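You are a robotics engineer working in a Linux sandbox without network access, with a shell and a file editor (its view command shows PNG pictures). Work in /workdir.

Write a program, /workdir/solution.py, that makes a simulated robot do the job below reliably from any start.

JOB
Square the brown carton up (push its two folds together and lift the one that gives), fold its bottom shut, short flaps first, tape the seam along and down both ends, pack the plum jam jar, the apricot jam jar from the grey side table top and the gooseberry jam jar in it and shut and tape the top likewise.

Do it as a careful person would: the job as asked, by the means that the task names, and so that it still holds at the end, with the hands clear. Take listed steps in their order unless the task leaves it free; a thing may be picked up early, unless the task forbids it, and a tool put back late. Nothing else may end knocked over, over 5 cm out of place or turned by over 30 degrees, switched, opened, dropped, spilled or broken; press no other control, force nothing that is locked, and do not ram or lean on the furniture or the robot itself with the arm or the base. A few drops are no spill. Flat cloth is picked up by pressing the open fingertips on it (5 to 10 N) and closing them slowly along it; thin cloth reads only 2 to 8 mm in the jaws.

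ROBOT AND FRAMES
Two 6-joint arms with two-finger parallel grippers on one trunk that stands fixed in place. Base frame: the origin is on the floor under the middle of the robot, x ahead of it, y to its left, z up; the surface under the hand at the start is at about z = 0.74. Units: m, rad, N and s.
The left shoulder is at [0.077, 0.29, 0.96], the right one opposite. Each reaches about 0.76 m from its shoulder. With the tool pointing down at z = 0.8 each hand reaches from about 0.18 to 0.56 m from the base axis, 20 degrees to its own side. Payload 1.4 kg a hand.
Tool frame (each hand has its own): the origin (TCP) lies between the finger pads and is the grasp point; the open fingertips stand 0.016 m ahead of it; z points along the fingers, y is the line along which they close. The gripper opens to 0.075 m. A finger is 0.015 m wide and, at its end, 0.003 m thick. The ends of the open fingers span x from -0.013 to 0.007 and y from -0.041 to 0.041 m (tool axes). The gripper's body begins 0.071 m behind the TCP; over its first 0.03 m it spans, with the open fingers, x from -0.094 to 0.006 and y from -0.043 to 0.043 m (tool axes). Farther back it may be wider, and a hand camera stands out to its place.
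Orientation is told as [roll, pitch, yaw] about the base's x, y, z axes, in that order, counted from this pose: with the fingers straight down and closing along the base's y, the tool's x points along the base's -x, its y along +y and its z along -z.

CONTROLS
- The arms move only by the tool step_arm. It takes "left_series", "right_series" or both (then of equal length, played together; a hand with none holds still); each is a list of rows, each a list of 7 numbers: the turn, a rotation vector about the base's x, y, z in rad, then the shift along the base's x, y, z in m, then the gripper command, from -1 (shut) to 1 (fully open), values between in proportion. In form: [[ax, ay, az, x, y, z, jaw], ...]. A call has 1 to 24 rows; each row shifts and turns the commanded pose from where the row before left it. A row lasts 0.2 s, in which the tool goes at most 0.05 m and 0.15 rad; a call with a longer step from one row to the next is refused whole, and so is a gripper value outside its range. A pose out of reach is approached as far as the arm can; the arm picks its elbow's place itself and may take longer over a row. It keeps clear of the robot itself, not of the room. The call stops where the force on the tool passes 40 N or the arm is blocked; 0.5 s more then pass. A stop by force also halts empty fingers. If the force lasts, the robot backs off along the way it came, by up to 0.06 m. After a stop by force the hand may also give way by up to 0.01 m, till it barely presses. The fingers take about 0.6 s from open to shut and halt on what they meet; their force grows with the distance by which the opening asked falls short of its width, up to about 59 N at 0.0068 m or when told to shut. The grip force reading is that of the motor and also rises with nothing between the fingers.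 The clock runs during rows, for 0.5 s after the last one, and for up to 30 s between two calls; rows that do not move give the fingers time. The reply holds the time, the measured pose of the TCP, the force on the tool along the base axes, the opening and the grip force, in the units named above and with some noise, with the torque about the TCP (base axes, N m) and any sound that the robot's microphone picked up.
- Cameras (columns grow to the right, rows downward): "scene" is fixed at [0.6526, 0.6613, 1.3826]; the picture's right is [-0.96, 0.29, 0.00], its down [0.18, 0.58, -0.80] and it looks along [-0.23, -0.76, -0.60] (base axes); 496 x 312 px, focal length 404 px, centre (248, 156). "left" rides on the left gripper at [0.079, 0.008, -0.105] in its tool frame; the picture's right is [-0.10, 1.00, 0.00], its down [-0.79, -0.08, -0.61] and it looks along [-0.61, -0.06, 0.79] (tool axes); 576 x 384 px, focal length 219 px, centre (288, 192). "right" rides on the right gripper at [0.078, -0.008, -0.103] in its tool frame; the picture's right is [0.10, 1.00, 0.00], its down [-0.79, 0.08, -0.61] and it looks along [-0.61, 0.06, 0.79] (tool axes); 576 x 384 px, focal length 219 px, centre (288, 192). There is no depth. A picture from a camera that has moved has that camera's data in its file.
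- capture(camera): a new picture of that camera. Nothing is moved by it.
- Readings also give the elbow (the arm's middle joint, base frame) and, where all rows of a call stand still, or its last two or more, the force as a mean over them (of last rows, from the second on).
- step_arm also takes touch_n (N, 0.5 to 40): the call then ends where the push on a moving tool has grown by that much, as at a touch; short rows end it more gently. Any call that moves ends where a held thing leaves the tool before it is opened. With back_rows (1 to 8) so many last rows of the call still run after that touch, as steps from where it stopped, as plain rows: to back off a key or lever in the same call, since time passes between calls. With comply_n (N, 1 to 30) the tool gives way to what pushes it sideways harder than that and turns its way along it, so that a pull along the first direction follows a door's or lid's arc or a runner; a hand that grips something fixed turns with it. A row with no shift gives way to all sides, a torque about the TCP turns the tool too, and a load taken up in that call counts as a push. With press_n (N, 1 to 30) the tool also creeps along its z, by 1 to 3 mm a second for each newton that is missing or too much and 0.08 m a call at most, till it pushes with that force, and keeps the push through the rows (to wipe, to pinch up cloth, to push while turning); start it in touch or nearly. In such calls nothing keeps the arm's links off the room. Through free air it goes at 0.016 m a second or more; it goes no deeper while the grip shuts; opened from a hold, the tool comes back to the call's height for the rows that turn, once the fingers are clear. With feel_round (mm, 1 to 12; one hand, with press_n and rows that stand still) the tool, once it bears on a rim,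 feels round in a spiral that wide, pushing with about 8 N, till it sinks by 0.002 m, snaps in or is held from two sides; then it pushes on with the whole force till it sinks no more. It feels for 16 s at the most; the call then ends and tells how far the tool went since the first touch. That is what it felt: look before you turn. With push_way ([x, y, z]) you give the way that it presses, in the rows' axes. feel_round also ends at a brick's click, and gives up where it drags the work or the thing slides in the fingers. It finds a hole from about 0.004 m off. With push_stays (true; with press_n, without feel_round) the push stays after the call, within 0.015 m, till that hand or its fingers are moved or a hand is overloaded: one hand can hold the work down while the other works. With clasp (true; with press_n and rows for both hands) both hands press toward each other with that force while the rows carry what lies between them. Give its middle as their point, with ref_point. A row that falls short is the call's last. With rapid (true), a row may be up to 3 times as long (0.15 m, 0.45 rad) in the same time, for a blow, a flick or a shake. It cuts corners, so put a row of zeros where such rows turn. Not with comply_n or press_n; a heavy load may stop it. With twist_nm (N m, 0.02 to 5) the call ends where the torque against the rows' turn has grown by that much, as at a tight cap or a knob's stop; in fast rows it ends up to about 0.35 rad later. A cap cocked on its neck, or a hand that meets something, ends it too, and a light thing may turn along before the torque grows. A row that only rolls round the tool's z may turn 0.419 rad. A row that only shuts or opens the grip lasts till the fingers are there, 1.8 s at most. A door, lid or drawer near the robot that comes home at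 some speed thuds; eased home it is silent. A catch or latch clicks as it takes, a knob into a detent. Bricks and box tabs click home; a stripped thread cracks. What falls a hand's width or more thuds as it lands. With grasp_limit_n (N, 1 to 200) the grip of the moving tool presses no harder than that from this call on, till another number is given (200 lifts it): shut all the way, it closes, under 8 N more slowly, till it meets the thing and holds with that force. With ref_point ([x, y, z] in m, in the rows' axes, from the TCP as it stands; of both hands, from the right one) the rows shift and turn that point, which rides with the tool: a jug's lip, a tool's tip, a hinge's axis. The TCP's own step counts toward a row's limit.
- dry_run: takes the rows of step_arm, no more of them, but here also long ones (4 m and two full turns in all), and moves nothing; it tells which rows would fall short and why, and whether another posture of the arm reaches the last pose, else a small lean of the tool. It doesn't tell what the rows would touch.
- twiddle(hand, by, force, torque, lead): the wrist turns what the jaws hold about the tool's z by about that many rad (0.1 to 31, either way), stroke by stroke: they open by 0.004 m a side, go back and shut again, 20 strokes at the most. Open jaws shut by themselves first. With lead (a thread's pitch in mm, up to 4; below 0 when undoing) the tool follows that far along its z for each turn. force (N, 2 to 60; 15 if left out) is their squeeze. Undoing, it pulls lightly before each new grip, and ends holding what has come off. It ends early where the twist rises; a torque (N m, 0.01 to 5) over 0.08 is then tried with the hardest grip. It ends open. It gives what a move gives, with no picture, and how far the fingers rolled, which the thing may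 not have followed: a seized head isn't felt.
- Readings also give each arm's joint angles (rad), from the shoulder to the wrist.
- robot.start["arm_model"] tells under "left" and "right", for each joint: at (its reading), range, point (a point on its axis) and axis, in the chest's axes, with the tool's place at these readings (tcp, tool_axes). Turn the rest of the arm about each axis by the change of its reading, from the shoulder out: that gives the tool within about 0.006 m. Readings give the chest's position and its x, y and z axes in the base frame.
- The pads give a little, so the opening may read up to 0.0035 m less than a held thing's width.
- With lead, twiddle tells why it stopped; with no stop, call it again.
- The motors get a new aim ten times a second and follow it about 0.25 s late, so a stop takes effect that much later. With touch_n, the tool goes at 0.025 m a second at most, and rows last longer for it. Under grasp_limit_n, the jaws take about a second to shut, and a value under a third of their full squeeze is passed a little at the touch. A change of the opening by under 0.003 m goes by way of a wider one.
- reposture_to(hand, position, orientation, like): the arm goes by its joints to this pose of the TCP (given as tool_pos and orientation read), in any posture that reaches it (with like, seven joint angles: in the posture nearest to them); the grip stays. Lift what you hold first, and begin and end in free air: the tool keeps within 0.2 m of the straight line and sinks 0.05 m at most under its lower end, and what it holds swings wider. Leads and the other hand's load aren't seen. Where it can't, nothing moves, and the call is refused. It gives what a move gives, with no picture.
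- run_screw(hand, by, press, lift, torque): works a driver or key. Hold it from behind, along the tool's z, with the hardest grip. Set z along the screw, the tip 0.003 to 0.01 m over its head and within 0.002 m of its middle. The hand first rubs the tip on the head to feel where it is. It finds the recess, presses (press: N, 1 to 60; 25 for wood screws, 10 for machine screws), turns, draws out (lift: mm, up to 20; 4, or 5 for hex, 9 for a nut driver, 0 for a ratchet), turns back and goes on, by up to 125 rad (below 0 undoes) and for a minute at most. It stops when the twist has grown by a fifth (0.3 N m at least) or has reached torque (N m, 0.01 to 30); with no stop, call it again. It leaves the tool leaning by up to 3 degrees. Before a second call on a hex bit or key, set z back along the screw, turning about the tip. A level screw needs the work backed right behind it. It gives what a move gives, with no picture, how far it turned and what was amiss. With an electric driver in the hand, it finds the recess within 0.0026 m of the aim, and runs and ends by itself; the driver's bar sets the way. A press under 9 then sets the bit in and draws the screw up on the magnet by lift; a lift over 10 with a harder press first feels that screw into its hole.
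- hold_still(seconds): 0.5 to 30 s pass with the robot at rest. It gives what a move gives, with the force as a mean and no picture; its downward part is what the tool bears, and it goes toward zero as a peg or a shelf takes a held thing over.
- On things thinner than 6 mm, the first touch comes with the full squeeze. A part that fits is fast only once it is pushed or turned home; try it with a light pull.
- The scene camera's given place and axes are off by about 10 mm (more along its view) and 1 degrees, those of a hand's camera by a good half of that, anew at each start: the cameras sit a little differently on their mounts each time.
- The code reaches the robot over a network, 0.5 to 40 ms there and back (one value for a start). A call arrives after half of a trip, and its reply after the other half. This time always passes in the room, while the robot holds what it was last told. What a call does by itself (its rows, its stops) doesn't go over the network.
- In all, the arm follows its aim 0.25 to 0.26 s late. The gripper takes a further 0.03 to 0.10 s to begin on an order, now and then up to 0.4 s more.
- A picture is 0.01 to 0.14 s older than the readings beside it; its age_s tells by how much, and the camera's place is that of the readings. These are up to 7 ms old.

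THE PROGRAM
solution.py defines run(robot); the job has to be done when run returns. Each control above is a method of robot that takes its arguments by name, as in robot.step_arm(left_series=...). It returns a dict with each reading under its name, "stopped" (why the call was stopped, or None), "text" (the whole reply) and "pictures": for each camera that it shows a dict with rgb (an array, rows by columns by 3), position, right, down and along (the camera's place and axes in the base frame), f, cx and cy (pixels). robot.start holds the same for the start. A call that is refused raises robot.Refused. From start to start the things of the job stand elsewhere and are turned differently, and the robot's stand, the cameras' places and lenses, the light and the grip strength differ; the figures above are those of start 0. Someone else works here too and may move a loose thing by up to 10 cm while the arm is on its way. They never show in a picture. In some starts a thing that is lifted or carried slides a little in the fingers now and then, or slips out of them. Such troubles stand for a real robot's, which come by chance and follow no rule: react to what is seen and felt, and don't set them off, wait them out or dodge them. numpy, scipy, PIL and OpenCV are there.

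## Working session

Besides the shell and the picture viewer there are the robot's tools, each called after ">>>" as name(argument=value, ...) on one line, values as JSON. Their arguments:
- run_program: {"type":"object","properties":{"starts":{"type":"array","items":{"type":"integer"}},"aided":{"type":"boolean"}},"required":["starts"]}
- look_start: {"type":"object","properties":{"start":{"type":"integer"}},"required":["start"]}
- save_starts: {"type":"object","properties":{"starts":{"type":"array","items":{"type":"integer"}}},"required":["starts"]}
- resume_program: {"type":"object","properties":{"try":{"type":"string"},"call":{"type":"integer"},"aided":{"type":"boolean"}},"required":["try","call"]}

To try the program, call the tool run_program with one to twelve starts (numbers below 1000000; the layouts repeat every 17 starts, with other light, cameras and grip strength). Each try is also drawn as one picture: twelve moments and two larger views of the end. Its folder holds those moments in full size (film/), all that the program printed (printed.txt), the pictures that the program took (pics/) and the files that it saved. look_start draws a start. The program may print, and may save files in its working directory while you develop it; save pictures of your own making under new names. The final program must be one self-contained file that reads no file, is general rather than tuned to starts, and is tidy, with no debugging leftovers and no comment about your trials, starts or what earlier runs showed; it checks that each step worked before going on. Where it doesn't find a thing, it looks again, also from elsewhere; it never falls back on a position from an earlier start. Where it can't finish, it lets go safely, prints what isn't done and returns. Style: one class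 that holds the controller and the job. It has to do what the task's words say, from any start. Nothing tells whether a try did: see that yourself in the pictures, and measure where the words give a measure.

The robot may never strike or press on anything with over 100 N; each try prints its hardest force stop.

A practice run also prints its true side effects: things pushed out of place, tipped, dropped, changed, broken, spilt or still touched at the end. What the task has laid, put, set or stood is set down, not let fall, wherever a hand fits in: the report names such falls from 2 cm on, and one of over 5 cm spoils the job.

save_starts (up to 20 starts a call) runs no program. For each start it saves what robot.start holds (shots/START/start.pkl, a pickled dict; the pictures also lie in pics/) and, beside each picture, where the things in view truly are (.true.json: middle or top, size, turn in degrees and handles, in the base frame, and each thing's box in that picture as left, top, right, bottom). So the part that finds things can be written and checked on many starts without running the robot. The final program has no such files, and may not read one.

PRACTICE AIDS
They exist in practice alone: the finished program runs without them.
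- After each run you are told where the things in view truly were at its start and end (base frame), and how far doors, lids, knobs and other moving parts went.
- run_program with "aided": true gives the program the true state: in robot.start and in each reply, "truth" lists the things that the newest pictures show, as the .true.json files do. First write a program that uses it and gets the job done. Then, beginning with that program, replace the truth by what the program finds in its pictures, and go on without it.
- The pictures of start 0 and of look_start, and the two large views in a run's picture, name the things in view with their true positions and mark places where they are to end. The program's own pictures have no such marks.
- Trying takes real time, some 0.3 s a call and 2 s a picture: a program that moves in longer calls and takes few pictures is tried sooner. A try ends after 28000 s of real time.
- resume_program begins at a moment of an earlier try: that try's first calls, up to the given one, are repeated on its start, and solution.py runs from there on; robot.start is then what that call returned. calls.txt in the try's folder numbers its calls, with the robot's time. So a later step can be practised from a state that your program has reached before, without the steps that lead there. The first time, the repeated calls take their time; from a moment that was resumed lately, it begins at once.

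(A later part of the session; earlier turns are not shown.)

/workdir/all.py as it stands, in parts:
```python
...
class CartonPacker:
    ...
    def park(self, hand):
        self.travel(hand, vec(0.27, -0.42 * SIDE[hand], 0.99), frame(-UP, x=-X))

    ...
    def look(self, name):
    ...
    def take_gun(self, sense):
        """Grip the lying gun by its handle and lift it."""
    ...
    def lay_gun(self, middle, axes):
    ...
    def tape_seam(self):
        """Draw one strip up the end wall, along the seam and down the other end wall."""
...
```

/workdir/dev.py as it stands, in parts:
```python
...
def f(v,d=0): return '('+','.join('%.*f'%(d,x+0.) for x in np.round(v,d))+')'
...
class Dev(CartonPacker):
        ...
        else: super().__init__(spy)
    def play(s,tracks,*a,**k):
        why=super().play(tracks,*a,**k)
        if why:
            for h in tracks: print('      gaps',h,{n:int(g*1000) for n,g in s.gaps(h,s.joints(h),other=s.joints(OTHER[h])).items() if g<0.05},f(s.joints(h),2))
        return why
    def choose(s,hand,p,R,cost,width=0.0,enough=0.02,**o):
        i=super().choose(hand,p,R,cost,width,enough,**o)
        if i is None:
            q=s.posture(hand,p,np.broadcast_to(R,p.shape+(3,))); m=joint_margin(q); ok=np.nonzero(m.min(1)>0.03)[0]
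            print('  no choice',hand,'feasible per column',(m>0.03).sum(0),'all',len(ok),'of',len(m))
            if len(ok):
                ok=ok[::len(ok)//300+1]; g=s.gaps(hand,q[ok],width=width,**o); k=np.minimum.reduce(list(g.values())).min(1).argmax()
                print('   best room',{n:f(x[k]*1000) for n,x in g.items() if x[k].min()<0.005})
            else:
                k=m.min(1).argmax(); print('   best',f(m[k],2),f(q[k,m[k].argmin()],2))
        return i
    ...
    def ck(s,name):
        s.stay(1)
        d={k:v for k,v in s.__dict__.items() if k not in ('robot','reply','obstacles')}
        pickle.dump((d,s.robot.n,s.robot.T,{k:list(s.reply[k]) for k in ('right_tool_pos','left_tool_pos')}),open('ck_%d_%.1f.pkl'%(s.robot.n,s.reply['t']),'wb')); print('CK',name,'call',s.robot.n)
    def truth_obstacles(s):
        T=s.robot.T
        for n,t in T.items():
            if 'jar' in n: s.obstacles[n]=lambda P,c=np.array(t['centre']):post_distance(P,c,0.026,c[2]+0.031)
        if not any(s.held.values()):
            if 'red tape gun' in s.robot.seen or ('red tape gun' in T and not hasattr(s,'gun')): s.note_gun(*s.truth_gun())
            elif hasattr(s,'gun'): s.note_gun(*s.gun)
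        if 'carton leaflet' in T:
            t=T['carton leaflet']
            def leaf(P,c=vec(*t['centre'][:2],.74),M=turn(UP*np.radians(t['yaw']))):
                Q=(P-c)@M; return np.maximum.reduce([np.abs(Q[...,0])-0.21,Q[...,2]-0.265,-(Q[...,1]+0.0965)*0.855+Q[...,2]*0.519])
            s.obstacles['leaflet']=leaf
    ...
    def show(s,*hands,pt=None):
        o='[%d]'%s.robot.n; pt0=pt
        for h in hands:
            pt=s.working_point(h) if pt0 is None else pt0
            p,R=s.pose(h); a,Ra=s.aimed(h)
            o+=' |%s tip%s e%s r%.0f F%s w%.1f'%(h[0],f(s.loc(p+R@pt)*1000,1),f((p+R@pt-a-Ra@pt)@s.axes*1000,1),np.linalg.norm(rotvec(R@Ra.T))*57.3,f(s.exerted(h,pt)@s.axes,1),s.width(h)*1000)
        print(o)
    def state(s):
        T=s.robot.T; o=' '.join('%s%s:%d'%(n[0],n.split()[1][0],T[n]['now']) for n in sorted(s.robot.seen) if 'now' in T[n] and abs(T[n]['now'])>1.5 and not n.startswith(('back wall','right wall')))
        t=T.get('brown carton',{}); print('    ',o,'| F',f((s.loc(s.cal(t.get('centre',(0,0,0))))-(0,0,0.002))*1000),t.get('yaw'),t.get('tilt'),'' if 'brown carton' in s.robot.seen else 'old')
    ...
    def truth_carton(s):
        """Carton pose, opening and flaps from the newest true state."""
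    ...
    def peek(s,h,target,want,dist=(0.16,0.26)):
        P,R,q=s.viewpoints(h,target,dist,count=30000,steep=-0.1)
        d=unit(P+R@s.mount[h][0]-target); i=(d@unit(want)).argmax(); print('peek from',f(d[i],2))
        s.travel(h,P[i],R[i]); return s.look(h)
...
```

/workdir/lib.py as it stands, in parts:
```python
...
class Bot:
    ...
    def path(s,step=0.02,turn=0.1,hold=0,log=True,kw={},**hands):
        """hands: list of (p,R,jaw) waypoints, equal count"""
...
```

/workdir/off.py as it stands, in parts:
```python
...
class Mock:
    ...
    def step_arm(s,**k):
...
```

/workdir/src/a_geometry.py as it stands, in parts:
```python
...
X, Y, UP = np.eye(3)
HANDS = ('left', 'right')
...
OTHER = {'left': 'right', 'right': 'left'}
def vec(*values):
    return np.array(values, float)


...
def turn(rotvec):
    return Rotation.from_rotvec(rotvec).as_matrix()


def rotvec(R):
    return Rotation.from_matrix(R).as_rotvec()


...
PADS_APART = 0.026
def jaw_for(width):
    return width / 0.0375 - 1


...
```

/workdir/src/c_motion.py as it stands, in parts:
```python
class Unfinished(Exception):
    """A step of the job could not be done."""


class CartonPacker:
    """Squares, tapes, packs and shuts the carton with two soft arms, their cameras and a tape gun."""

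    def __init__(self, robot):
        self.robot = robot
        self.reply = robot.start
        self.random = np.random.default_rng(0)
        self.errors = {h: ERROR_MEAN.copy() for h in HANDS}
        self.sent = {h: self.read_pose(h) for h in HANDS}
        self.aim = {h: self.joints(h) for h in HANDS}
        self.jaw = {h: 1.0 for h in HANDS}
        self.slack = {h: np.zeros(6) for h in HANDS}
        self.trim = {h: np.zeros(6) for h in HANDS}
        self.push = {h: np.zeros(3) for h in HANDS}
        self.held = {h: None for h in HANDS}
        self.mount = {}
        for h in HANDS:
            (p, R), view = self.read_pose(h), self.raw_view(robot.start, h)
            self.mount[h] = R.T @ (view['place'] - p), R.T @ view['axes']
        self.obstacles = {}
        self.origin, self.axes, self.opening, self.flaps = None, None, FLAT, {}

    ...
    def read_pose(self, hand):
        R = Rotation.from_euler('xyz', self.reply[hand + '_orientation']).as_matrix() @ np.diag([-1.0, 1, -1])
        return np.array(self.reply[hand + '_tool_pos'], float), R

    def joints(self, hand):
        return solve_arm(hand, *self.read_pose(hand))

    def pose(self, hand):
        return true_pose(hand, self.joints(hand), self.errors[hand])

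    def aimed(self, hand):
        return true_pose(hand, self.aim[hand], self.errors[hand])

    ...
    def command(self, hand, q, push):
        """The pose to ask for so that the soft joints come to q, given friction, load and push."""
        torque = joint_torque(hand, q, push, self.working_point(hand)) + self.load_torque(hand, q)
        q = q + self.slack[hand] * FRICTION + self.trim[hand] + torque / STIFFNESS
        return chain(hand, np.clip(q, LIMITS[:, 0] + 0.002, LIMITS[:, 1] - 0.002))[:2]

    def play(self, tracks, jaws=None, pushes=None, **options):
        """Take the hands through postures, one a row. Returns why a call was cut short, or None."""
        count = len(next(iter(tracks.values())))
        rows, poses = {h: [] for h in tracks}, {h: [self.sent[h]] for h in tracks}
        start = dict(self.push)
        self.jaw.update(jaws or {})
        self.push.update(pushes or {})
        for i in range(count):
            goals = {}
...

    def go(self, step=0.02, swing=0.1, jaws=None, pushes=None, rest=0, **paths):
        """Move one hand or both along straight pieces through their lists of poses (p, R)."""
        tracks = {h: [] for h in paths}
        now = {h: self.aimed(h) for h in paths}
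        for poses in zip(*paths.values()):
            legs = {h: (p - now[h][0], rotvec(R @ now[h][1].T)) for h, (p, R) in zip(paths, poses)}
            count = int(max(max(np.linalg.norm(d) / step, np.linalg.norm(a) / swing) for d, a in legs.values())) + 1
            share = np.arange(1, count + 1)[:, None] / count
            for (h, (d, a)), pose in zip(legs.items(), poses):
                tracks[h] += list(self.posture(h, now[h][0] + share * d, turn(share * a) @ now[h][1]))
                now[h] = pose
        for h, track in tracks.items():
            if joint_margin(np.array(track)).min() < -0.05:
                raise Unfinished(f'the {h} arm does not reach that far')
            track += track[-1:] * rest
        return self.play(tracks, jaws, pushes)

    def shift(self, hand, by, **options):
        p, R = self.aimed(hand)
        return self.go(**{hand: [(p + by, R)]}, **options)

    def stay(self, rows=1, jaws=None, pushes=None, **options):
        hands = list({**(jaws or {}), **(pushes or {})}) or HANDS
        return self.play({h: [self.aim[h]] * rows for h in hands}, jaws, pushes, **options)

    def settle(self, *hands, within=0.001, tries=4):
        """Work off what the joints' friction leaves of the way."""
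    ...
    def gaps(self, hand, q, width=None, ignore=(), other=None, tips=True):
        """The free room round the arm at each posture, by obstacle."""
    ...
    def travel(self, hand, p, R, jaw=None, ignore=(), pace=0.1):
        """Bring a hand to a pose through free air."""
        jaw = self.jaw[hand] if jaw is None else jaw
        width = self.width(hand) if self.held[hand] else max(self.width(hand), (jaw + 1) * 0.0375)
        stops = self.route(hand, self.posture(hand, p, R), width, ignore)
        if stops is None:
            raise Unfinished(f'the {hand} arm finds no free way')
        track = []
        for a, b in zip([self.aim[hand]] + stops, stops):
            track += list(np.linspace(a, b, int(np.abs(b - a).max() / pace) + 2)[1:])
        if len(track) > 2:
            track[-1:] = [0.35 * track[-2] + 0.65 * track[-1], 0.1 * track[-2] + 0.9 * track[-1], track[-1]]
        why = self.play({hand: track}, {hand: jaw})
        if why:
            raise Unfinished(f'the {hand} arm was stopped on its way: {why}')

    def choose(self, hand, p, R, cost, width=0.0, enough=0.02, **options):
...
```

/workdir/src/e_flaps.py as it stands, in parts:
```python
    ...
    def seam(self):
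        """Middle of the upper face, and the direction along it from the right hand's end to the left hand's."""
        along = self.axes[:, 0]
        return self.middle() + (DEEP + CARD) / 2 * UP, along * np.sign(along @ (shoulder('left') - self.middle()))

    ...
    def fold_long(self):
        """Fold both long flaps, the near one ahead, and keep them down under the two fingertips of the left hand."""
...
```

```bash
cd /workdir; cat runs/050_start2/printed.txt | head -50; cat src/e_flaps.py
```

```text
carry 0.2999999999999997 0.0 1 0.0 0.38266371834192014
     truth 7 res 1.1 moved (-6,-5,1) (-0.3,0.0,0.0) open 88.0 rb:86 bb:-5 lb:93
CK moved call 244
stroke left ('back', 'bottom') (0.0,0.8,-1.0)
stroke right ('front', 'bottom') (0.6,0.1,1.0)
[252] |l tip(39.7,-124.1,136.9) e(-20.4,-19.1,2.0) r6 F(-1.4,8.5,-1.5) w26.1 |r tip(35.8,-104.1,11.4) e(-1.2,0.2,-1.2) r0 F(0.0,-0.7,-0.2) w25.9
     bb:-5 lb:93 lw:88 rb:86 | F (0,0,-2) -28.0 90 
[256] |l tip(86.7,-57.3,99.4) e(26.5,47.1,-24.8) r10 F(1.1,-1.6,-0.2) w26.0 |r tip(34.0,-107.1,38.1) e(-3.0,-2.4,14.7) r4 F(-0.2,0.1,0.5) w25.9
     bb:-4 fb:1 lb:93 lw:91 rb:86 | F (10,-3,19) -37.0 91 
[260] |l tip(89.5,-58.0,86.6) e(29.3,43.5,-26.3) r10 F(-0.3,0.7,0.0) w26.0 |r tip(34.0,-102.7,45.5) e(-3.1,-0.2,10.8) r2 F(-0.2,0.7,1.0) w25.9
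     bb:-4 fb:1 lb:93 lw:92 rb:86 | F (20,-2,29) -42.0 91 
[264] |l tip(89.0,-52.1,90.3) e(28.8,44.2,-11.9) r9 F(-1.8,3.7,0.1) w25.7 |r tip(37.1,-93.9,47.6) e(0.1,1.9,-0.1) r1 F(-0.1,1.0,2.4) w25.9
     bb:-4 lb:95 lw:92 rb:86 | F (20,0,32) -43.0 90 
[268] |l tip(86.3,-50.3,93.2) e(26.1,39.2,-0.1) r8 F(-2.5,4.7,-0.6) w25.7 |r tip(38.5,-84.3,51.6) e(1.5,-0.9,-7.4) r1 F(0.1,3.8,5.7) w26.5
     bb:-4 lb:98 lw:92 rb:86 rt:1 | F (18,0,35) -42.0 90 
[272] |l tip(85.5,-48.3,91.5) e(25.3,31.9,6.1) r7 F(-4.1,9.1,-1.1) w25.7 |r tip(39.4,-57.4,58.5) e(2.3,9.4,-7.1) r3 F(0.3,5.8,3.6) w26.3
     bb:-4 fb:-10 ft:-7 lb:101 lw:92 rb:86 rt:1 | F (15,1,44) -41.0 90 
   [276] STOP stopped in row 3 (right hand): the held thing left the tool; the commanded pose is now the measured one
      gaps right {'carton': -8, 'arm': 29} (0.31,0.34,1.74,0.64,1.14,0.93)
steep 0.45024649011632734
[278] |l tip(74.3,-60.8,78.9) e(14.2,-5.0,2.9) r4 F(-4.9,19.3,-1.1) w26.0 |r tip(29.8,-58.3,49.5) e(-8.4,1.6,-2.8) r2 F(1.4,0.7,1.1) w26.1
     bb:-4 fb:-5 lb:93 lw:92 rb:86 | F (4,0,39) -30.0 88 
CK long call 281
   [283] STOP stopped in row 3 (right hand): the force on the tool passed its limit at 40 N (the readings are from after the stop) (hand on the other arm); the commanded pose
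      gaps right {'carton': 19, 'arm': 2} (0.23,0.09,1.97,0.36,1.20,-0.67)
Traceback (most recent call last):
  File "solution.py", line 12, in run
    def run(robot): job(Dev(robot))
                    ~~~^^^^^^^^^^^^
  File "solution.py", line 7, in job
    s.take_gun(1); s.look('scene'); s.truth_carton(); s.ck('ready')
    ~~~~~~~~~~^^^
  File "/workdir/all.py", line 973, in take_gun
    self.travel('right', p + 0.07 * UP, R, jaw=0.5)
    ~~~~~~~~~~~^^^^^^^^^^^^^^^^^^^^^^^^^^^^^^^^^^^^
  File "/workdir/all.py", line 576, in travel
    raise Unfinished(f'the {hand} arm was stopped on its way: {why}')
dev.Unfinished: the right arm was stopped on its way: stopped in row 3 (right hand): the force on the tool passed its limit at 40 N (the readings are from after the stop) (hand on the other arm); the commanded pose is now the measured one

    # ------------------------------------------------------------ flaps

    def seam(self):
        """Middle of the upper face, and the direction along it from the right hand's end to the left hand's."""
        along = self.axes[:, 0]
        return self.middle() + (DEEP + CARD) / 2 * UP, along * np.sign(along @ (shoulder('left') - self.middle()))

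    def upper_flaps(self):
        """The short flaps and the long flaps that are uppermost, each by the hand that folds it."""
        end, way = 'top' if self.axes[2, 1] > 0 else 'bottom', self.seam()[1]
        short = sorted(('left', 'right'), key=lambda wall: self.panel(wall)[1][:, 2] @ way)
        long = sorted(('front', 'back'), key=lambda wall: self.panel(wall)[1][:, 2] @ np.cross(way, UP))
        return [{hand: (wall, end) for hand, wall in zip(HANDS, walls)} for walls in (short, long)]

    def flap_axes(self, name, angle):
        return self.axes @ carton_panels(self.opening, {name: angle})[name][1]

    def plan_stroke(self, hand, name, angles, aside, leans, cost, other=None, radius=0.057):
        """Poses at which the outer pad holds a flap at each angle. The candidates (rows) lean ahead and sideways."""
        along, _, inward = self.panel(name[0])[1].T
        origin, axes = carton_panels(self.opening, {name: angles})[name][:2]
        _, out, inner = np.moveaxis(self.axes @ axes, -1, 0)
        ahead, sideways, flip = (np.broadcast_to(a, (len(cost), len(angles)))[..., None] for a in leans)
        R = frame(np.tan(ahead) * inward + np.tan(sideways) * along - UP, y=flip * (inward * np.cos(ahead) + UP * np.sin(ahead)))
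        lead = CARD / 2 + 0.008 * np.abs(np.sum(R[..., 0] * inner, -1)) + 0.003 * np.maximum(-np.sum(flip * R[..., 1] * inner, -1), 0)
        p = self.at(*origin) + radius * out + aside - lead[..., None] * inner - spin(R, TIP - flip * Y * PADS_APART / 2)
        i = self.choose(hand, p, R, cost, PADS_APART, 0.006, tips=False, other=other, ignore=['arm'] if other is None else [])
        if i is None:
            raise Unfinished(f'the {" ".join(name)} flap is out of reach')
        print('stroke',hand,name,f(np.r_[ahead[i,-1],sideways[i,-1],flip[i,-1]],1))
        return list(zip(p[i], R[i]))

    def strokes(self, names, angles, plans, force):
        """Push flaps through their planned angles; each step adds the push that the last one turned out to need."""
        for k in range(1, len(next(iter(plans.values())))):
            pushes = {}
            for hand in plans:
                was, will = (self.flap_axes(names[hand], angle) for angle in angles[hand][k - 1:k + 1])
                along, out, normal = self.exerted(hand) @ was
                normal = np.clip(normal, force * np.clip(angles[hand][k] / 0.25, 0, 0.6), 1.4 * force)
                pushes[hand] = will @ vec(np.clip(along, -1.5, 1.5), np.clip(out, -0.35 * normal, 0.35 * normal), normal)
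            self.go(**{h: plans[h][k:k + 1] for h in plans}, step=0.004, pushes=pushes)
            if k%2==1: self.show(*HANDS); self.look('left'); self.state()

    def fold_short(self):
        """Fold both short flaps at once. They spring half way back."""
        names = self.upper_flaps()[0]
        angles = np.radians([-5, 0, 6, 13, 20, 28, 37, 47, 58, 70, 80, 90, 99])
        before, plans, other = dict(self.flaps), {}, None
        self.flaps.update({name: np.maximum(angles, 0) for name in names.values()})
        for hand in ('right', 'left'):
            ahead, sideways, flip = grid(np.arange(0.2, 1.05, 0.1) if hand == 'left' else [0.0], np.arange(-0.9, 0.91, 0.1), (-1, 1))
            aside = np.clip(0.05 * (self.opening - np.pi / 2), -0.01, 0.01) * self.panel(names[hand][0])[1][:, 0]
            plans[hand] = self.plan_stroke(hand, names[hand], angles, aside, (ahead[:, None], sideways[:, None], flip[:, None]),
                                           np.abs(ahead - 0.6) + 0.5 * np.abs(sideways), other)
            other = np.array([self.posture(hand, *pose) for pose in plans[hand]])
        self.flaps = before
        for hand in ('right', 'left'):
            self.travel(hand, plans[hand][0][0] + 0.035 * UP, plans[hand][0][1], jaw=jaw_for(PADS_APART))
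        self.go(**{h: plans[h][:1] for h in HANDS}, step=0.007)
        self.strokes(names, {h: angles for h in HANDS}, plans, 4.5)
        self.go(**{h: plans[h][11:6:-1] + [(plans[h][7][0] + 0.015 * UP, plans[h][7][1])] for h in HANDS}, step=0.008,
                pushes={h: np.zeros(3) for h in HANDS})
        self.flaps.update({name: np.radians(56) for name in names.values()})

    def overfold(self, name):
        """Pinch a half folded short flap against its wall, so far that it springs back to shut."""
        along, _, inward = self.panel(name[0])[1].T
        angles = np.radians([40, 55, 70, 85, 100, 115, 130, 140, 155])
        radii = vec(0.065, 0.06, 0.06, 0.06, 0.06, 0.058, 0.055, 0.052, 0.05)
        reach, heights = radii * np.sin(angles), radii * np.cos(angles) + 0.003
        widths = np.minimum(0.075, reach + CARD + vec(1, 1, 1, 1, 1, 0.01, 0.004, 0, 0))
        sideways, flip = grid(np.arange(-0.3, 0.31, 0.1), (-1, 1))
        R = frame(np.tan(sideways)[:, None] * along - UP, y=flip[:, None] * inward)
        p = (self.panel(name)[0] + (reach - widths / 2 + CARD / 2)[:, None] * inward + heights[:, None] * UP
             + (0.035 * np.sign(R[:, :, 0] @ along)[:, None] * along - R @ TIP)[:, None])
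        i = self.choose('right', p, R[:, None], np.abs(sideways), 0.075, ignore=['carton'])
        if i is None:
            raise Unfinished(f'the {" ".join(name)} flap is out of reach')
        path = [(place, R[i]) for place in p[i]]; print('pinch',sideways[i],flip[i])
        self.travel('right', path[0][0] + 0.005 * UP, R[i], jaw=1.0)
        self.go(right=path[:1], step=0.008)
        self.settle('right')
        self.go(right=path[1:5], step=0.005, pushes={'right': -3 * UP})
        for pose, width, force in zip(path[5:], widths[5:], (3, 3, 1.5, 1.5)):
            self.go(right=[pose], step=0.005, jaws={'right': jaw_for(width)}, pushes={'right': -force * UP}, rest=1)
        self.robot.hold_still(seconds=8)
        self.go(right=path[4:5], step=0.008, jaws={'right': 1.0}, pushes={'right': np.zeros(3)})
        self.go(right=[(path[0][0] + 0.005 * UP, R[i])], step=0.012)
        self.flaps[name] = np.pi / 2

    def fold_long(self):
        """Fold both long flaps, the near one ahead, and keep them down under the two fingertips of the left hand."""
        names, way = self.upper_flaps()[1], self.seam()[1]
        angles = {'right': np.radians([-5, 0, 6, 12, 18, 25, 33, 42, 52, 62, 72, 82, 88, 88, 88, 88]),
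                  'left': np.radians([-5, 0, 6, 12, 18, 25, 32, 38, 44, 50, 56, 63, 70, 77, 84, 90])}
        before, plans = dict(self.flaps), {}
        self.flaps.update({names[h]: np.maximum(angles[h], 0) for h in HANDS})
        sense = np.sign(self.panel(names['left'][0])[1][:, 0] @ way)
        sideways, flip = grid(np.arange(0.4, 1.15, 0.1), (-1, 1))
        plans['left'] = self.plan_stroke('left', names['left'], angles['left'], 0.065 * way,
                                         (0.0, -sense * sideways[:, None], flip[:, None]), np.abs(sideways - 0.9))
        other = np.array([self.posture('left', *pose) for pose in plans['left']])
        ahead, sideways, flip = grid(np.arange(0.2, 1.05, 0.1), np.arange(-0.3, 0.71, 0.1), (-1, 1))
        share = np.interp(angles['right'], np.radians([0, 60]), [0.3, 1])
        plans['right'] = self.plan_stroke('right', names['right'], angles['right'], 0.037 * way,
                                          (ahead[:, None] * share, -sense * sideways[:, None], flip[:, None]),
                                          np.abs(ahead - 0.6) + np.abs(sideways - 0.2), other, radius=0.054)
        self.flaps = before
        for hand in ('left', 'right'):
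            p, R = plans[hand][0]
            self.travel(hand, p + 0.035 * UP, R, jaw=jaw_for(PADS_APART))
        self.go(**{h: plans[h][:1] for h in HANDS}, step=0.007)
        self.settle(*HANDS)
        self.strokes(names, angles, {h: plans[h][:13] for h in HANDS}, 7.0)
        p, R = plans['right'][-1]
        self.go(right=[(p - 0.08 * R[:, 2], R)], step=0.01, pushes={'right': np.zeros(3)})
        p, R = plans['left'][-1]
        turns = turn(np.arange(0, 0.6, 0.05)[:, None] * unit(np.cross(R[:, 2], -UP))) @ R
        places = p + R @ TIP - turns @ TIP
        i = self.choose('left', places[:, None], turns[:, None], 3 * np.abs(turns[:, 2, 2] + 0.89), PADS_APART, ignore=['carton', 'arm']); print('steep',np.arccos(-turns[i,2,2]))
        self.go(left=plans['left'][13:], step=0.004, pushes={'left': -11 * UP})
        self.go(left=[(places[i], turns[i])], swing=0.05); self.show(*HANDS); self.look('left'); self.state()
        self.flaps.update({name: np.pi / 2 for name in names.values()})
```

View /workdir/runs/050_start2/film.png

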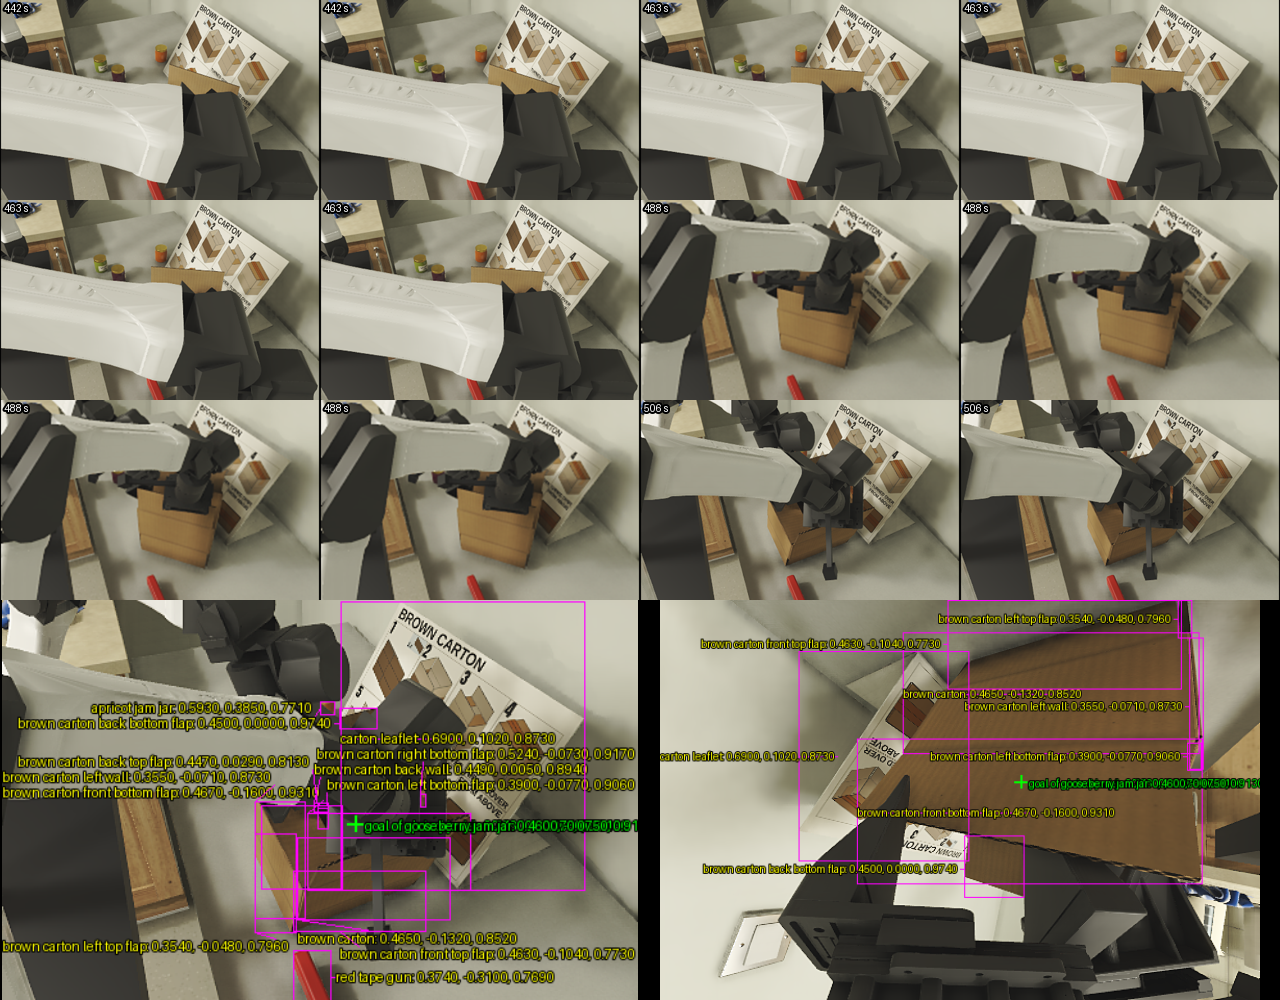

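```bash
cd /workdir; python3 - <<'E'
import re
p='src/c_motion.py'; s=open(p).read()
a=s.index("    def play(self"); b=s.index("    def go(self")
s=s[:a]+'''    def play(self, tracks, jaws=None, pushes=None):
        """Take the hands through postures, one a row, while their pushes change evenly to the given ones."""
        start, goals = dict(self.push), {h: [] for h in tracks}
        self.jaw.update(jaws or {})
        self.push.update(pushes or {})
        for h, track in tracks.items():
            for i, q in enumerate(track):
                step, self.aim[h] = q - self.aim[h], q
                self.slack[h] = np.clip(self.slack[h] + step / 0.002, -1, 1)
                self.trim[h] = self.trim[h] * np.exp(-np.abs(step) / 0.15)
                goals[h].append(self.command(h, q, start[h] + (self.push[h] - start[h]) * (i + 1) / len(track)))
        self.send(goals)

    def send(self, goals):
        """Ask for the poses in turn. A flap that slips from between open fingers stops a call, but not the move."""
        while any(goals.values()):
            rows, steps = {h: [] for h in goals}, 0
            while len(rows[next(iter(goals))]) < 24 and steps < len(next(iter(goals.values()))):
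                legs = {h: (rotvec(goals[h][steps][1] @ self.sent[h][1].T), goals[h][steps][0] - self.sent[h][0]) for h in goals}
                parts = int(max(max(np.linalg.norm(a) / 0.148, np.linalg.norm(d) / 0.049) for a, d in legs.values())) + 1
                for h, (a, d) in legs.items():
                    rows[h].append([float(x) for x in (*a / parts, *d / parts, self.jaw[h])])
                    self.sent[h] = self.sent[h][0] + d / parts, turn(a / parts) @ self.sent[h][1]
                steps += parts == 1
            self.reply = self.robot.step_arm(**{h + '_series': rows[h] for h in goals})
            why = self.reply['stopped'] or ('out of reach' if 'out of reach' in self.reply['text'] else None)
            if why:
                self.sent.update({h: self.read_pose(h) for h in goals})
                slipped = re.search(r'row (\\d+) \\((\\w+) hand\\): the held thing left', why)
                if not slipped or self.held[slipped[2]]:
                    for h in goals:
                        self.aim[h], self.slack[h], self.trim[h], self.push[h] = self.joints(h), np.zeros(6), np.zeros(6), np.zeros(3)
                    raise (Slipped if slipped else Unfinished)(f'a move was cut short: {why}')
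                steps = min(steps, int(slipped[1])) - 1
            goals = {h: poses[max(steps, 0):] for h, poses in goals.items()}

'''+s[b:]
s=s.replace('''    """A step of the job could not be done."""
''','''    """A step of the job could not be done."""


class Slipped(Unfinished):
    """What a hand carried has left it."""
''')
s=s.replace("        return self.play(tracks, jaws, pushes)","        self.play(tracks, jaws, pushes)")
s=s.replace("        return self.go(**{hand: [(p + by, R)]}, **options)","        self.go(**{hand: [(p + by, R)]}, **options)")
s=s.replace('''    def stay(self, rows=1, jaws=None, pushes=None, **options):''','''    def stay(self, rows=1, jaws=None, pushes=None):''')
s=s.replace("        return self.play({h: [self.aim[h]] * rows for h in hands}, jaws, pushes, **options)","        self.play({h: [self.aim[h]] * rows for h in hands}, jaws, pushes)")
s=s.replace('''        why = self.play({hand: track}, {hand: jaw})
        if why:
            raise Unfinished(f'the {hand} arm was stopped on its way: {why}')
''','''        self.play({hand: track}, {hand: jaw})
''')
s=s.replace("        self.obstacles = {}\n","        self.obstacles, self.gun = {}, None\n")
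open(p,'w').write(s)
p='src/e_flaps.py'; s=open(p).read()
s=s.replace('''        for hand in ('left', 'right'):
            p, R = plans[hand][0]
            self.travel(hand, p + 0.035 * UP, R, jaw=jaw_for(PADS_APART))
        self.go(**{h: plans[h][:1] for h in HANDS}, step=0.007)
        self.settle(*HANDS)
''','''        self.straddle(plans)
''')
s=s.replace('''        for hand in ('right', 'left'):
            self.travel(hand, plans[hand][0][0] + 0.035 * UP, plans[hand][0][1], jaw=jaw_for(PADS_APART))
        self.go(**{h: plans[h][:1] for h in HANDS}, step=0.007)
''','''        self.straddle(plans)
''')
s=s.replace('''    def strokes(self''','''    def straddle(self, plans):
        """Bring the fingers down wide on both sides of upright flaps, and narrow them for the stroke."""
        for hand, ((p, R), *_) in plans.items():
            self.travel(hand, p + 0.035 * UP, R, jaw=jaw_for(0.056))
        self.go(**{h: plan[:1] for h, plan in plans.items()}, step=0.007)
        if max((self.pose(h)[0] - self.aimed(h)[0]) @ UP for h in plans) > 0.008:
            raise Unfinished('a finger came down on the edge of a flap')
        self.settle(*plans)
        self.stay(3, jaws={h: jaw_for(PADS_APART) for h in plans})

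    def strokes(self''')
open(p,'w').write(s)
p='dev.py'; s=open(p).read()
a=s.index("    def play(s,tracks"); b=s.index("    def choose(s")
s=s[:a]+'''    def send(s,goals):
        try: super().send(goals)
        except Unfinished:
            for h in goals: print('      gaps',h,{n:int(g*1000) for n,g in s.gaps(h,s.joints(h),other=s.joints(OTHER[h])).items() if g<0.05},f(s.joints(h),2))
            raise
'''+s[b:]
s=s.replace("('red tape gun' in T and not hasattr(s,'gun'))","('red tape gun' in T and getattr(s,'gun',None) is None)").replace("elif hasattr(s,'gun'): s.note_gun","elif getattr(s,'gun',None) is not None: s.note_gun")
open(p,'w').write(s)
E
head -20 src/a_geometry.py; grep -n "why\|touch_n\|=self.go\|= self.go\|= self.stay" src/*.py | grep -v c_motion; cat src/d_carton.py
```

```text
import cv2
import numpy as np
from scipy.ndimage import map_coordinates
from scipy.optimize import least_squares
from scipy.spatial.transform import Rotation

TABLE = 0.74
X, Y, UP = np.eye(3)
HANDS = ('left', 'right')
SIDE = {'left': -1.0, 'right': 1.0}
OTHER = {'left': 'right', 'right': 'left'}


def vec(*values):
    return np.array(values, float)


def unit(v):
    v = np.asarray(v, float)
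    return v / (np.linalg.norm(v, axis=-1, keepdims=True) + 1e-12)

    # ------------------------------------------------------------ squaring and turning the carton

    def at(self, *local):
        return self.origin + self.axes @ vec(*local)

    def square_up(self, hold=20):
        """Hold the lower layer by its flap, lift the free fold and push it toward the other one till past square."""
        u, v = self.axes[:, 0], self.axes[:, 1]
        azimuth, tilt, roll = grid(bearing(v) + np.arange(-0.5, 0.51, 0.05), np.arange(0.5, 1.2, 0.05), (-np.pi / 2, np.pi / 2))
        R = leaning(azimuth, tilt, roll)
        edge = self.at(-0.02, -0.114, 0.0115) - 0.01 * np.abs(R[:, :, 0] @ v)[:, None] * v - R @ TIP
        pin = edge[:, None] + np.array([0.03 * UP - 0.008 * v, -0.008 * v, 0.002 * v, 0.005 * v - 0.004 * UP])
        i = self.choose('left', pin[:, :3], R[:, None], np.abs(azimuth - bearing(v)) + np.abs(tilt - 0.9),
                        tips=False, ignore=['carton', 'arm'], enough=0.003)
        if i is None:
            raise Unfinished('the lower flap is out of reach')
        pin = [(p, R[i]) for p in pin[i]]

        angles = np.radians([6, 12, 20, 30, 45, 60, 75, 90, 105, 120, 135])
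        radii = np.interp(angles, np.radians([20, 60]), [0.135, 0.122])
        arc = np.stack([-LONG / 2 - radii * np.cos(angles) - CARD * np.sin(angles), 0 * angles,
                        CARD + radii * np.sin(angles) - CARD * np.cos(angles)], 1)
        arc = np.vstack([(-0.249, 0, 0.035), (-0.249, 0, 0.002), (-0.236, 0, 0.002), arc])
        azimuth, tilt, roll, across = grid(bearing(u) + np.arange(-0.6, 0.61, 0.1), np.arange(0.3, 1.0, 0.05),
                                           (-np.pi / 2, np.pi / 2), np.arange(-0.035, 0.036, 0.01))
        R = leaning(azimuth, tilt, roll)
        tip = TIP - np.sign(R[:, 2, 1, None]) * Y * 0.0315
        offset = across[:, None] * v - 0.01 * np.abs(R[:, :, 0] @ u)[:, None] * u - spin(R, tip)
        hook = self.origin + arc @ self.axes.T + offset[:, None]
        cost = 0.5 * np.abs(azimuth - bearing(u)) + np.abs(tilt - 0.7) + 5 * np.abs(across + 0.02)
        i = self.choose('right', hook, R[:, None], cost, width=0.06, tips=False, ignore=['carton'], enough=0.025,
                        other=self.posture('left', *pin[-1]))
        if i is None:
            raise Unfinished('the free fold is out of reach')
        hook = [(p, R[i]) for p in hook[i]]; show=lambda:self.show('right',pt=tip[i])
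        self.travel('right', *hook[0], jaw=0.6)
        self.travel('left', *pin[0], jaw=-1.0)
        self.go(left=pin[1:2], right=hook[1:2], step=0.008)
        self.settle(*HANDS, within=0.0007)
        self.go(left=pin[2:], step=0.002)
        self.stay(3, pushes={'left': -6 * UP})
        self.go(right=hook[2:3], step=0.003)
        self.stay(3, pushes={'right': 3 * u}); show()
        self.go(right=hook[3:5], step=0.004); show()
        self.go(right=hook[5:8], step=0.006, pushes={'right': 1.5 * u}); show()
        self.go(right=hook[8:], step=0.01, pushes={'right': 1.5 * (u - UP)}); show(); self.look('scene'); self.state()
        self.robot.hold_still(seconds=hold)
        self.go(right=hook[-2:9:-1], step=0.015, pushes={'right': np.zeros(3)})
        self.shift('right', -0.04 * u + 0.02 * UP)
        self.shift('left', -0.03 * v + 0.02 * UP, step=0.008, pushes={'left': np.zeros(3)})
        self.opening = np.pi / 2

    def middle(self):
        return self.at(-SHORT / 2 * np.cos(self.opening), 0, CARD + SHORT / 2 * np.sin(self.opening))

    def panel(self, name):
        """Middle of a flap's crease (or of a wall), and the directions along, outward and to its inner face."""
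        origin, axes = carton_panels(self.opening, self.flaps)[name][:2]
        return self.at(*origin), self.axes @ axes

    def carry_carton(self, name, spot, direction, hand='right'):
        """Take the carton by a long flap and stand it with that flap up, at a spot, its long side in a direction."""
        crease, axes = self.panel(name)
        along, _, inward = self.panel(name[0])[1].T
        out = np.cross(along, inward) * np.sign(np.cross(along, inward) @ axes[:, 1])
        hinge, rise = np.cross(inward, out), np.pi / 2 if out[2] < 0.7 else 0.0
        askew, droop, flip, side, half = grid(np.arange(-0.9, 0.91, 0.1), np.arange(0, 0.51, 0.1) if rise else [0.0], (-1, 1),
                                              (-0.03, 0, 0.03), (0, np.pi))
        bent = turn(droop[:, None] * hinge)
        R = bent @ frame(np.tan(askew)[:, None] * hinge - out, y=flip[:, None] * inward)
        lead = spin(bent, 0.055 * out) + side[:, None] * hinge
        yaw = (direction + half - bearing(hinge) + np.pi) % (2 * np.pi) - np.pi
        height, drop = crease[2] - TABLE, DEEP + FLAP if name[1] == 'bottom' else DEEP + CARD
        goal = vec(*spot[:2], TABLE + drop) - spin(turn(yaw[:, None] * UP) @ turn(rise * hinge), inward) * (SHORT + CARD) / 2
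        places, turns = [crease + lead - 0.042 * R[:, :, 2] - 0.015 * droop[:, None] * UP, crease + lead], [R, R]
        for share, lift, moved in ((0.3, 0.035, 0), (0.6, 0.055, 0), (0.9, 0.06, 0.3), (1, 0.06, 0.65), (1, 0.05, 1), (1, 0, 1)):
            M = turn(moved * yaw[:, None] * UP) @ turn(share * (rise - droop[:, None]) * hinge)
            place = crease + moved * (goal - crease)
            place[:, 2] = TABLE + height + share * (drop - height) + (lift if rise else min(lift, 0.015))
            places.append(place + spin(M, lead))
            turns.append(M @ R)
        places.append(places[-1] - 0.042 * turns[-1][:, :, 2])
        turns.append(eased(hand, places[-1], turns[-1]))
        turns[0] = R if rise else eased(hand, places[0], R)
        places, turns = np.stack(places, 1), np.stack(turns, 1)
        cost = 0.5 * np.abs(askew) + droop + 3 * np.abs(side) + 0.2 * np.abs(yaw)
        i = self.choose(hand, places, turns, cost, width=0.05, ignore=['carton'])
        if i is None:
            raise Unfinished('the flap to carry the carton by is out of reach')
        path = list(zip(places[i], turns[i])); print('carry',askew[i],droop[i],flip[i],side[i],yaw[i])
        self.travel(hand, *path[0], jaw=0.5)
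        self.go(**{hand: path[1:2]}, step=0.01)
        self.stay(6, jaws={hand: -1.0})
        self.go(**{hand: path[2:7]}, step=0.012, swing=0.06)
        self.go(**{hand: path[7:8]}, step=0.005)
        self.stay(5, jaws={hand: 0.5})
        self.go(**{hand: path[8:]}, step=0.01)
        M = turn(yaw[i] * UP) @ turn(rise * hinge)
        self.origin, self.axes = goal[i] + M @ (self.origin - crease), M @ self.axes
```

```bash
cd /workdir; sed -i '1i import re\n' src/a_geometry.py; python3 - <<'E'
p='src/e_flaps.py'; s=open(p).read()
s=s.replace("            if k%2==1: self.show(*HANDS); self.look('left'); self.state()\n","            if k%4==2: self.show(*HANDS); self.look('left'); self.state()\n")
open(p,'w').write(s)
E
cat > solution.py <<'E'
import sys; sys.path.insert(0,'/workdir')
from dev import *
def job(s):
    s.fold_long(); s.ck('long')
    s.take_gun(1); s.look('scene'); s.truth_carton(); s.ck('ready')
    s.tape_seam(); s.look('scene'); s.truth_carton(); s.ck('taped')
    s.lay_gun(vec(0.36,-0.315,0.769),turn(-np.pi/2*UP)); s.park('right'); top,way=s.seam(); ac=np.cross(way,UP)
    s.peek('left',top+0.07*way,way*0.7+0.7*UP,(0.15,0.22)); s.park('left')
    s.peek('right',top-0.09*way,-way*0.7+0.5*UP-0.4*ac,(0.15,0.22)); s.look('scene'); s.truth_carton(); s.ck('seen')
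def run(robot): job(Dev(robot))
E
cat t1.py off.py; python3 t1.py 050 244 | tail -5
```

```text
from off import *
import solution
solution.job(load(sys.argv[1],int(sys.argv[2])))
from dev import *
class Mock:
    """Ideal kinematic robot."""
    class Refused(Exception): pass
    def __init__(s,start):
        s.start=start; s.r={k:v for k,v in start.items() if k not in ('truth',)}; s.r.update(text='',stopped=None); s.log=[]
        s.P={h:(np.array(start[h+'_tool_pos'],float),Rotation.from_euler('xyz',start[h+'_orientation']).as_matrix()@np.diag([-1.,1,-1])) for h in HANDS}
    def step_arm(s,**k):
        s.r=dict(s.r)
        for h in HANDS:
            rows=k.get(h+'_series',[])
            for row in rows:
                p,R=s.P[h]; s.P[h]=(p+row[3:6],turn(np.array(row[:3]))@R); s.r[h+'_width']=(row[6]+1)*0.0375
            if rows: n=len(rows)
            s.r[h+'_tool_pos']=s.P[h][0]; s.r[h+'_orientation']=Rotation.from_matrix(s.P[h][1]@np.diag([-1.,1,-1])).as_euler('xyz')
        s.r['t']+=0.2*n+0.5
        return s.r
    def hold_still(s,seconds): s.r['t']+=seconds; return s.r
def load(run,call):
    fn=glob.glob('/workdir/runs/%s*/ck_%d_*.pkl'%(run,call))[0]
    d,n,T,rp=pickle.load(open(fn,'rb'))
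    s=Dev.__new__(Dev); s.__dict__.update(d); st={'t':float(fn.split('_')[-1][:-4]),'text':''}
    for h in HANDS:
        p,R=s.sent[h]; st[h+'_tool_pos']=p; st[h+'_orientation']=Rotation.from_matrix(R@np.diag([-1.,1,-1])).as_euler('xyz'); st[h+'_width']=(s.jaw[h]+1)*0.0375
    s.robot=Spy(Mock(st)); s.robot.T=T; s.robot.n=n; s.reply=st; s.obstacles={}; s.rebuild()
    s.look=lambda *a:None; s.truth_carton=lambda:None; s.state=lambda:None; s.show=lambda *a,**k:None; s.ck=lambda n:None; s.settle=lambda *a,**k:None; s.gunstate=lambda:None; s.peek=lambda *a:None; Taper.rep=lambda *a:None
    return s
stroke left ('back', 'bottom') (0.0,0.8,-1.0)
stroke right ('front', 'bottom') (0.6,0.1,1.0)
steep 0.45024649011632734
steady (0.300,1.100,-1.571,0.075,0.083)
```

>>> resume_program(try="050_start2", call=244, aided=true)

```text
start 2: the program ran to its end; ended at 627 s after 91 calls; force stops 0; side effects: none; picture: runs/051_start2/film.png
truly, at the start (base frame, m): plum jam jar middle [0.383, 0.275, 0.771], turned 109.0 degrees; brown carton inside top [0.395, 0.121, 0.813], turned -103.0 degrees; apricot jam jar middle [0.593, 0.385, 0.771], turned 123.0 degrees; gooseberry jam jar middle [0.34, 0.402, 0.771], turned 23.0 degrees; brown carton back bottom flap middle [0.323, -0.006, 0.751], turned to 0.0 degrees (shut 90.0, open 0.0); brown carton right bottom flap middle [0.32, -0.036, 0.744], turned to -0.0 degrees (shut 90.0, open 0.0); brown carton back wall middle [0.404, -0.025, 0.751], turned to 178.0 degrees (shut 90.0, open 0.0); brown carton right wall middle [0.398, -0.055, 0.744], turned to 2.0 degrees (shut 90.0, open 0.0); brown carton front bottom flap middle [0.355, 0.13, 0.742], turned to 0.0 degrees (shut 90.0, open 0.0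); brown carton left bottom flap middle [0.365, 0.158, 0.748], turned to 0.0 degrees (shut 90.0, open 0.0); brown carton back top flap middle [0.486, -0.044, 0.751], turned to 0.0 degrees (shut 90.0, open 0.0); brown carton right top flap middle [0.475, -0.073, 0.744], turned to -0.0 degrees (shut 90.0, open 0.0); brown carton left wall middle [0.443, 0.14, 0.748], turned to 2.0 degrees (shut 90.0, open 0.0); brown carton front top flap middle [0.518, 0.092, 0.742], turned to 0.0 degrees (shut 90.0, open 0.0); brown carton left top flap middle [0.521, 0.122, 0.748], turned to 0.0 degrees (shut 90.0, open 0.0); red tape gun middle [0.439, -0.239, 0.769], turned 8.0 degrees
truly, at the end (base frame, m): brown carton middle [0.314, -0.113, 0.859], turned -22.0 degrees; plum jam jar middle [0.389, 0.307, 0.771], turned 109.0 degrees; brown carton inside top [0.341, -0.047, 0.901], turned -22.0 degrees; apricot jam jar middle [0.593, 0.385, 0.771], turned 123.0 degrees; gooseberry jam jar middle [0.34, 0.402, 0.771], turned 23.0 degrees; brown carton right wall middle [0.437, -0.086, 0.859], turned to 88.0 degrees (shut 90.0, open 0.0); brown carton right bottom flap middle [0.405, -0.071, 0.905], turned to 86.9 degrees (shut 90.0, open 0.0); brown carton right top flap middle [0.437, -0.086, 0.779], turned to 0.9 degrees (shut 90.0, open 0.0); brown carton front bottom flap middle [0.322, -0.093, 0.935], turned to 39.1 degrees (shut 90.0, open 0.0); red tape gun middle [0.4, -0.329, 0.769], turned -81.0 degrees; brown carton back bottom flap middle [0.366, 0.004, 0.939], turned to 25.1 degrees (shut 90.0, open 0.0); brown carton back wall middle [0.372, 0.018, 0.859], turned to 92.0 degrees (shut 90.0, open 0.0); brown carton front top flap middle [0.314, -0.113, 0.775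], turned to 1.1 degrees (shut 90.0, open 0.0); brown carton left bottom flap middle [0.281, -0.024, 0.902], turned to 92.4 degrees (shut 90.0, open 0.0); carton leaflet middle [0.682, 0.099, 0.873], turned -85.0 degrees; brown carton left wall middle [0.248, -0.01, 0.859], turned to 88.0 degrees (shut 90.0, open 0.0)
truly, parts that move: brown carton back bottom flap turns from 90 (shut) to 0 (open) degrees: 0 at the start, -5.5 to 58 on the way, 25.1 at the end; brown carton right bottom flap turns from 90 (shut) to 0 (open) degrees: -0 at the start, -0 to 110.5 on the way, 86.9 at the end; brown carton back wall turns from 90 (shut) to 0 (open) degrees: 178 at the start, 89 to 178 on the way, 92 at the end; brown carton right wall turns from 90 (shut) to 0 (open) degrees: 2 at the start, 2 to 91 on the way, 88 at the end; brown carton front bottom flap turns from 90 (shut) to 0 (open) degrees: 0 at the start, -1.8 to 90.3 on the way, 39.1 at the end; brown carton left bottom flap turns from 90 (shut) to 0 (open) degrees: 0 at the start, 0 to 96.2 on the way, 92.4 at the end; brown carton back top flap turns from 90 (shut) to 0 (open) degrees: 0 at the start, 0 to 1.3 on the way, 1.2 at the end; brown carton right top flap turns from 90 (shut) to 0 (open) degrees: -0 at the start, -0 to 1 on the way, 0.9 at the end
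| F (-2,0,-8) -26.0 90 
steep 0.45024649011632734
[273] |l tip(55.2,-71.8,83.3) e(-4.9,-16.0,7.3) r4 F(-1.9,16.4,-2.2) w27.6 |r tip(30.8,-127.7,21.4) e(0.4,-0.5,-0.1) r0 F(-0.1,0.2,0.4) w25.9
     bb:55 fb:45 lb:93 lw:87 rb:88 | F (-2,0,-20) -28.0 90 
CK long call 276
     truth 11 res 0.9 moved (-9,-18,0) (0.0,0.0,0.4) open 87.2 fb:45 rb:88 bb:55 lb:93
CK ready call 282
steady (0.300,1.100,-1.571,0.075,0.083)
[285] -122 -50 roller (-119.8,0.3,-52.8) a 98 F (-0.2,0.4,0.1) left (60,-30,22) (-2.0,2.2,-16.5)
[290] -116 -50 roller (-111.1,-1.9,-48.7) a 98 F (5.5,1.0,-0.7) left (61,-33,18) (-4.0,2.1,-24.1)
   [291] heard: rip, rip
[291] -116 -3 roller (-110.2,-0.7,-2.2) a 98 F (5.4,0.9,1.0) left (61,-33,19) (-4.2,2.3,-24.4)
[292] -108 20 roller (-99.4,2.0,14.1) a 99 F (0.5,0.6,1.2) left (61,-34,19) (-4.0,2.3,-24.1)
[293] -92 20 roller (-100.1,0.6,16.0) a 96 F (1.1,0.1,1.2) left (60,-34,21) (-2.3,2.7,-18.0)
[294] -90 12 roller (-99.7,-1.3,8.8) a 96 F (1.0,0.8,-5.3) left (60,-34,21) (-2.2,2.7,-18.0)
[295] -30 12 roller (-97.1,2.2,9.4) a 81 F (6.2,1.6,-2.2) left (60,-33,21) (-2.3,2.6,-18.0)
CK half call 296
   [297] STOP stopped in row 5 (left hand): the held thing left the tool; the commanded pose is now the measured one
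   [302] heard: snap
[303] 79 9 roller (54.6,38.8,-43.5) a 59 F (12.2,18.4,14.1) left (95,-80,-102) (1.0,-1.8,0.5)
[304] 107 9 roller (73.5,36.0,-38.9) a 47 F (23.4,31.6,22.8) left (95,-80,-102) (1.0,-1.8,0.5)
CK edge call 305
[306] 126 6 roller (77.9,3.7,6.4) a 43 F (24.6,34.1,16.4) left (95,-79,-102) (1.1,-1.8,0.5)
[307] 123 -8 roller (74.8,-1.6,2.3) a 42 F (22.6,31.5,12.9) left (95,-80,-102) (1.0,-1.8,0.4)
[308] 121 -10 roller (27.0,20.2,17.3) a 35 F (33.1,33.5,13.2) left (104,-76,-102) (1.4,-1.8,0.7)
[309] 121 -47 roller (26.2,16.8,-10.7) a 34 F (25.9,26.6,6.5) left (104,-76,-102) (1.4,-1.8,0.7)
CK down call 310
[312] 26 -47 roller (-87.0,6.0,9.1) a 41 F (7.6,8.4,-2.9) left (104,-76,-102) (1.5,-1.9,0.7)
[313] 26 -47 roller (-88.5,6.2,-8.2) a 48 F (6.4,7.0,-1.6) left (104,-76,-102) (1.5,-1.9,0.7)
[314] 28 -47 roller (-41.0,-6.7,-20.7) a 52 F (0.7,-2.1,-7.6) left (97,-78,-101) (0.4,-1.9,0.6)
[315] 76 -37 roller (12.5,-5.5,-17.2) a 53 F (9.3,12.8,2.4) left (97,-79,-101) (0.6,-1.8,0.6)
     truth 11 res 1.2 moved (-115,46,0) (0.0,0.1,6.2) open 88.0 fb:39 rb:86 bb:25 lb:92
CK taped call 318
peek from (-0.69,0.24,0.69)
peek from (0.18,-0.76,0.63)
     truth 10 res 1.0 moved (-2,1,0) (0.0,0.1,-0.1) open 88.0 fb:39 rb:86 bb:25 lb:92
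CK seen call 335
```

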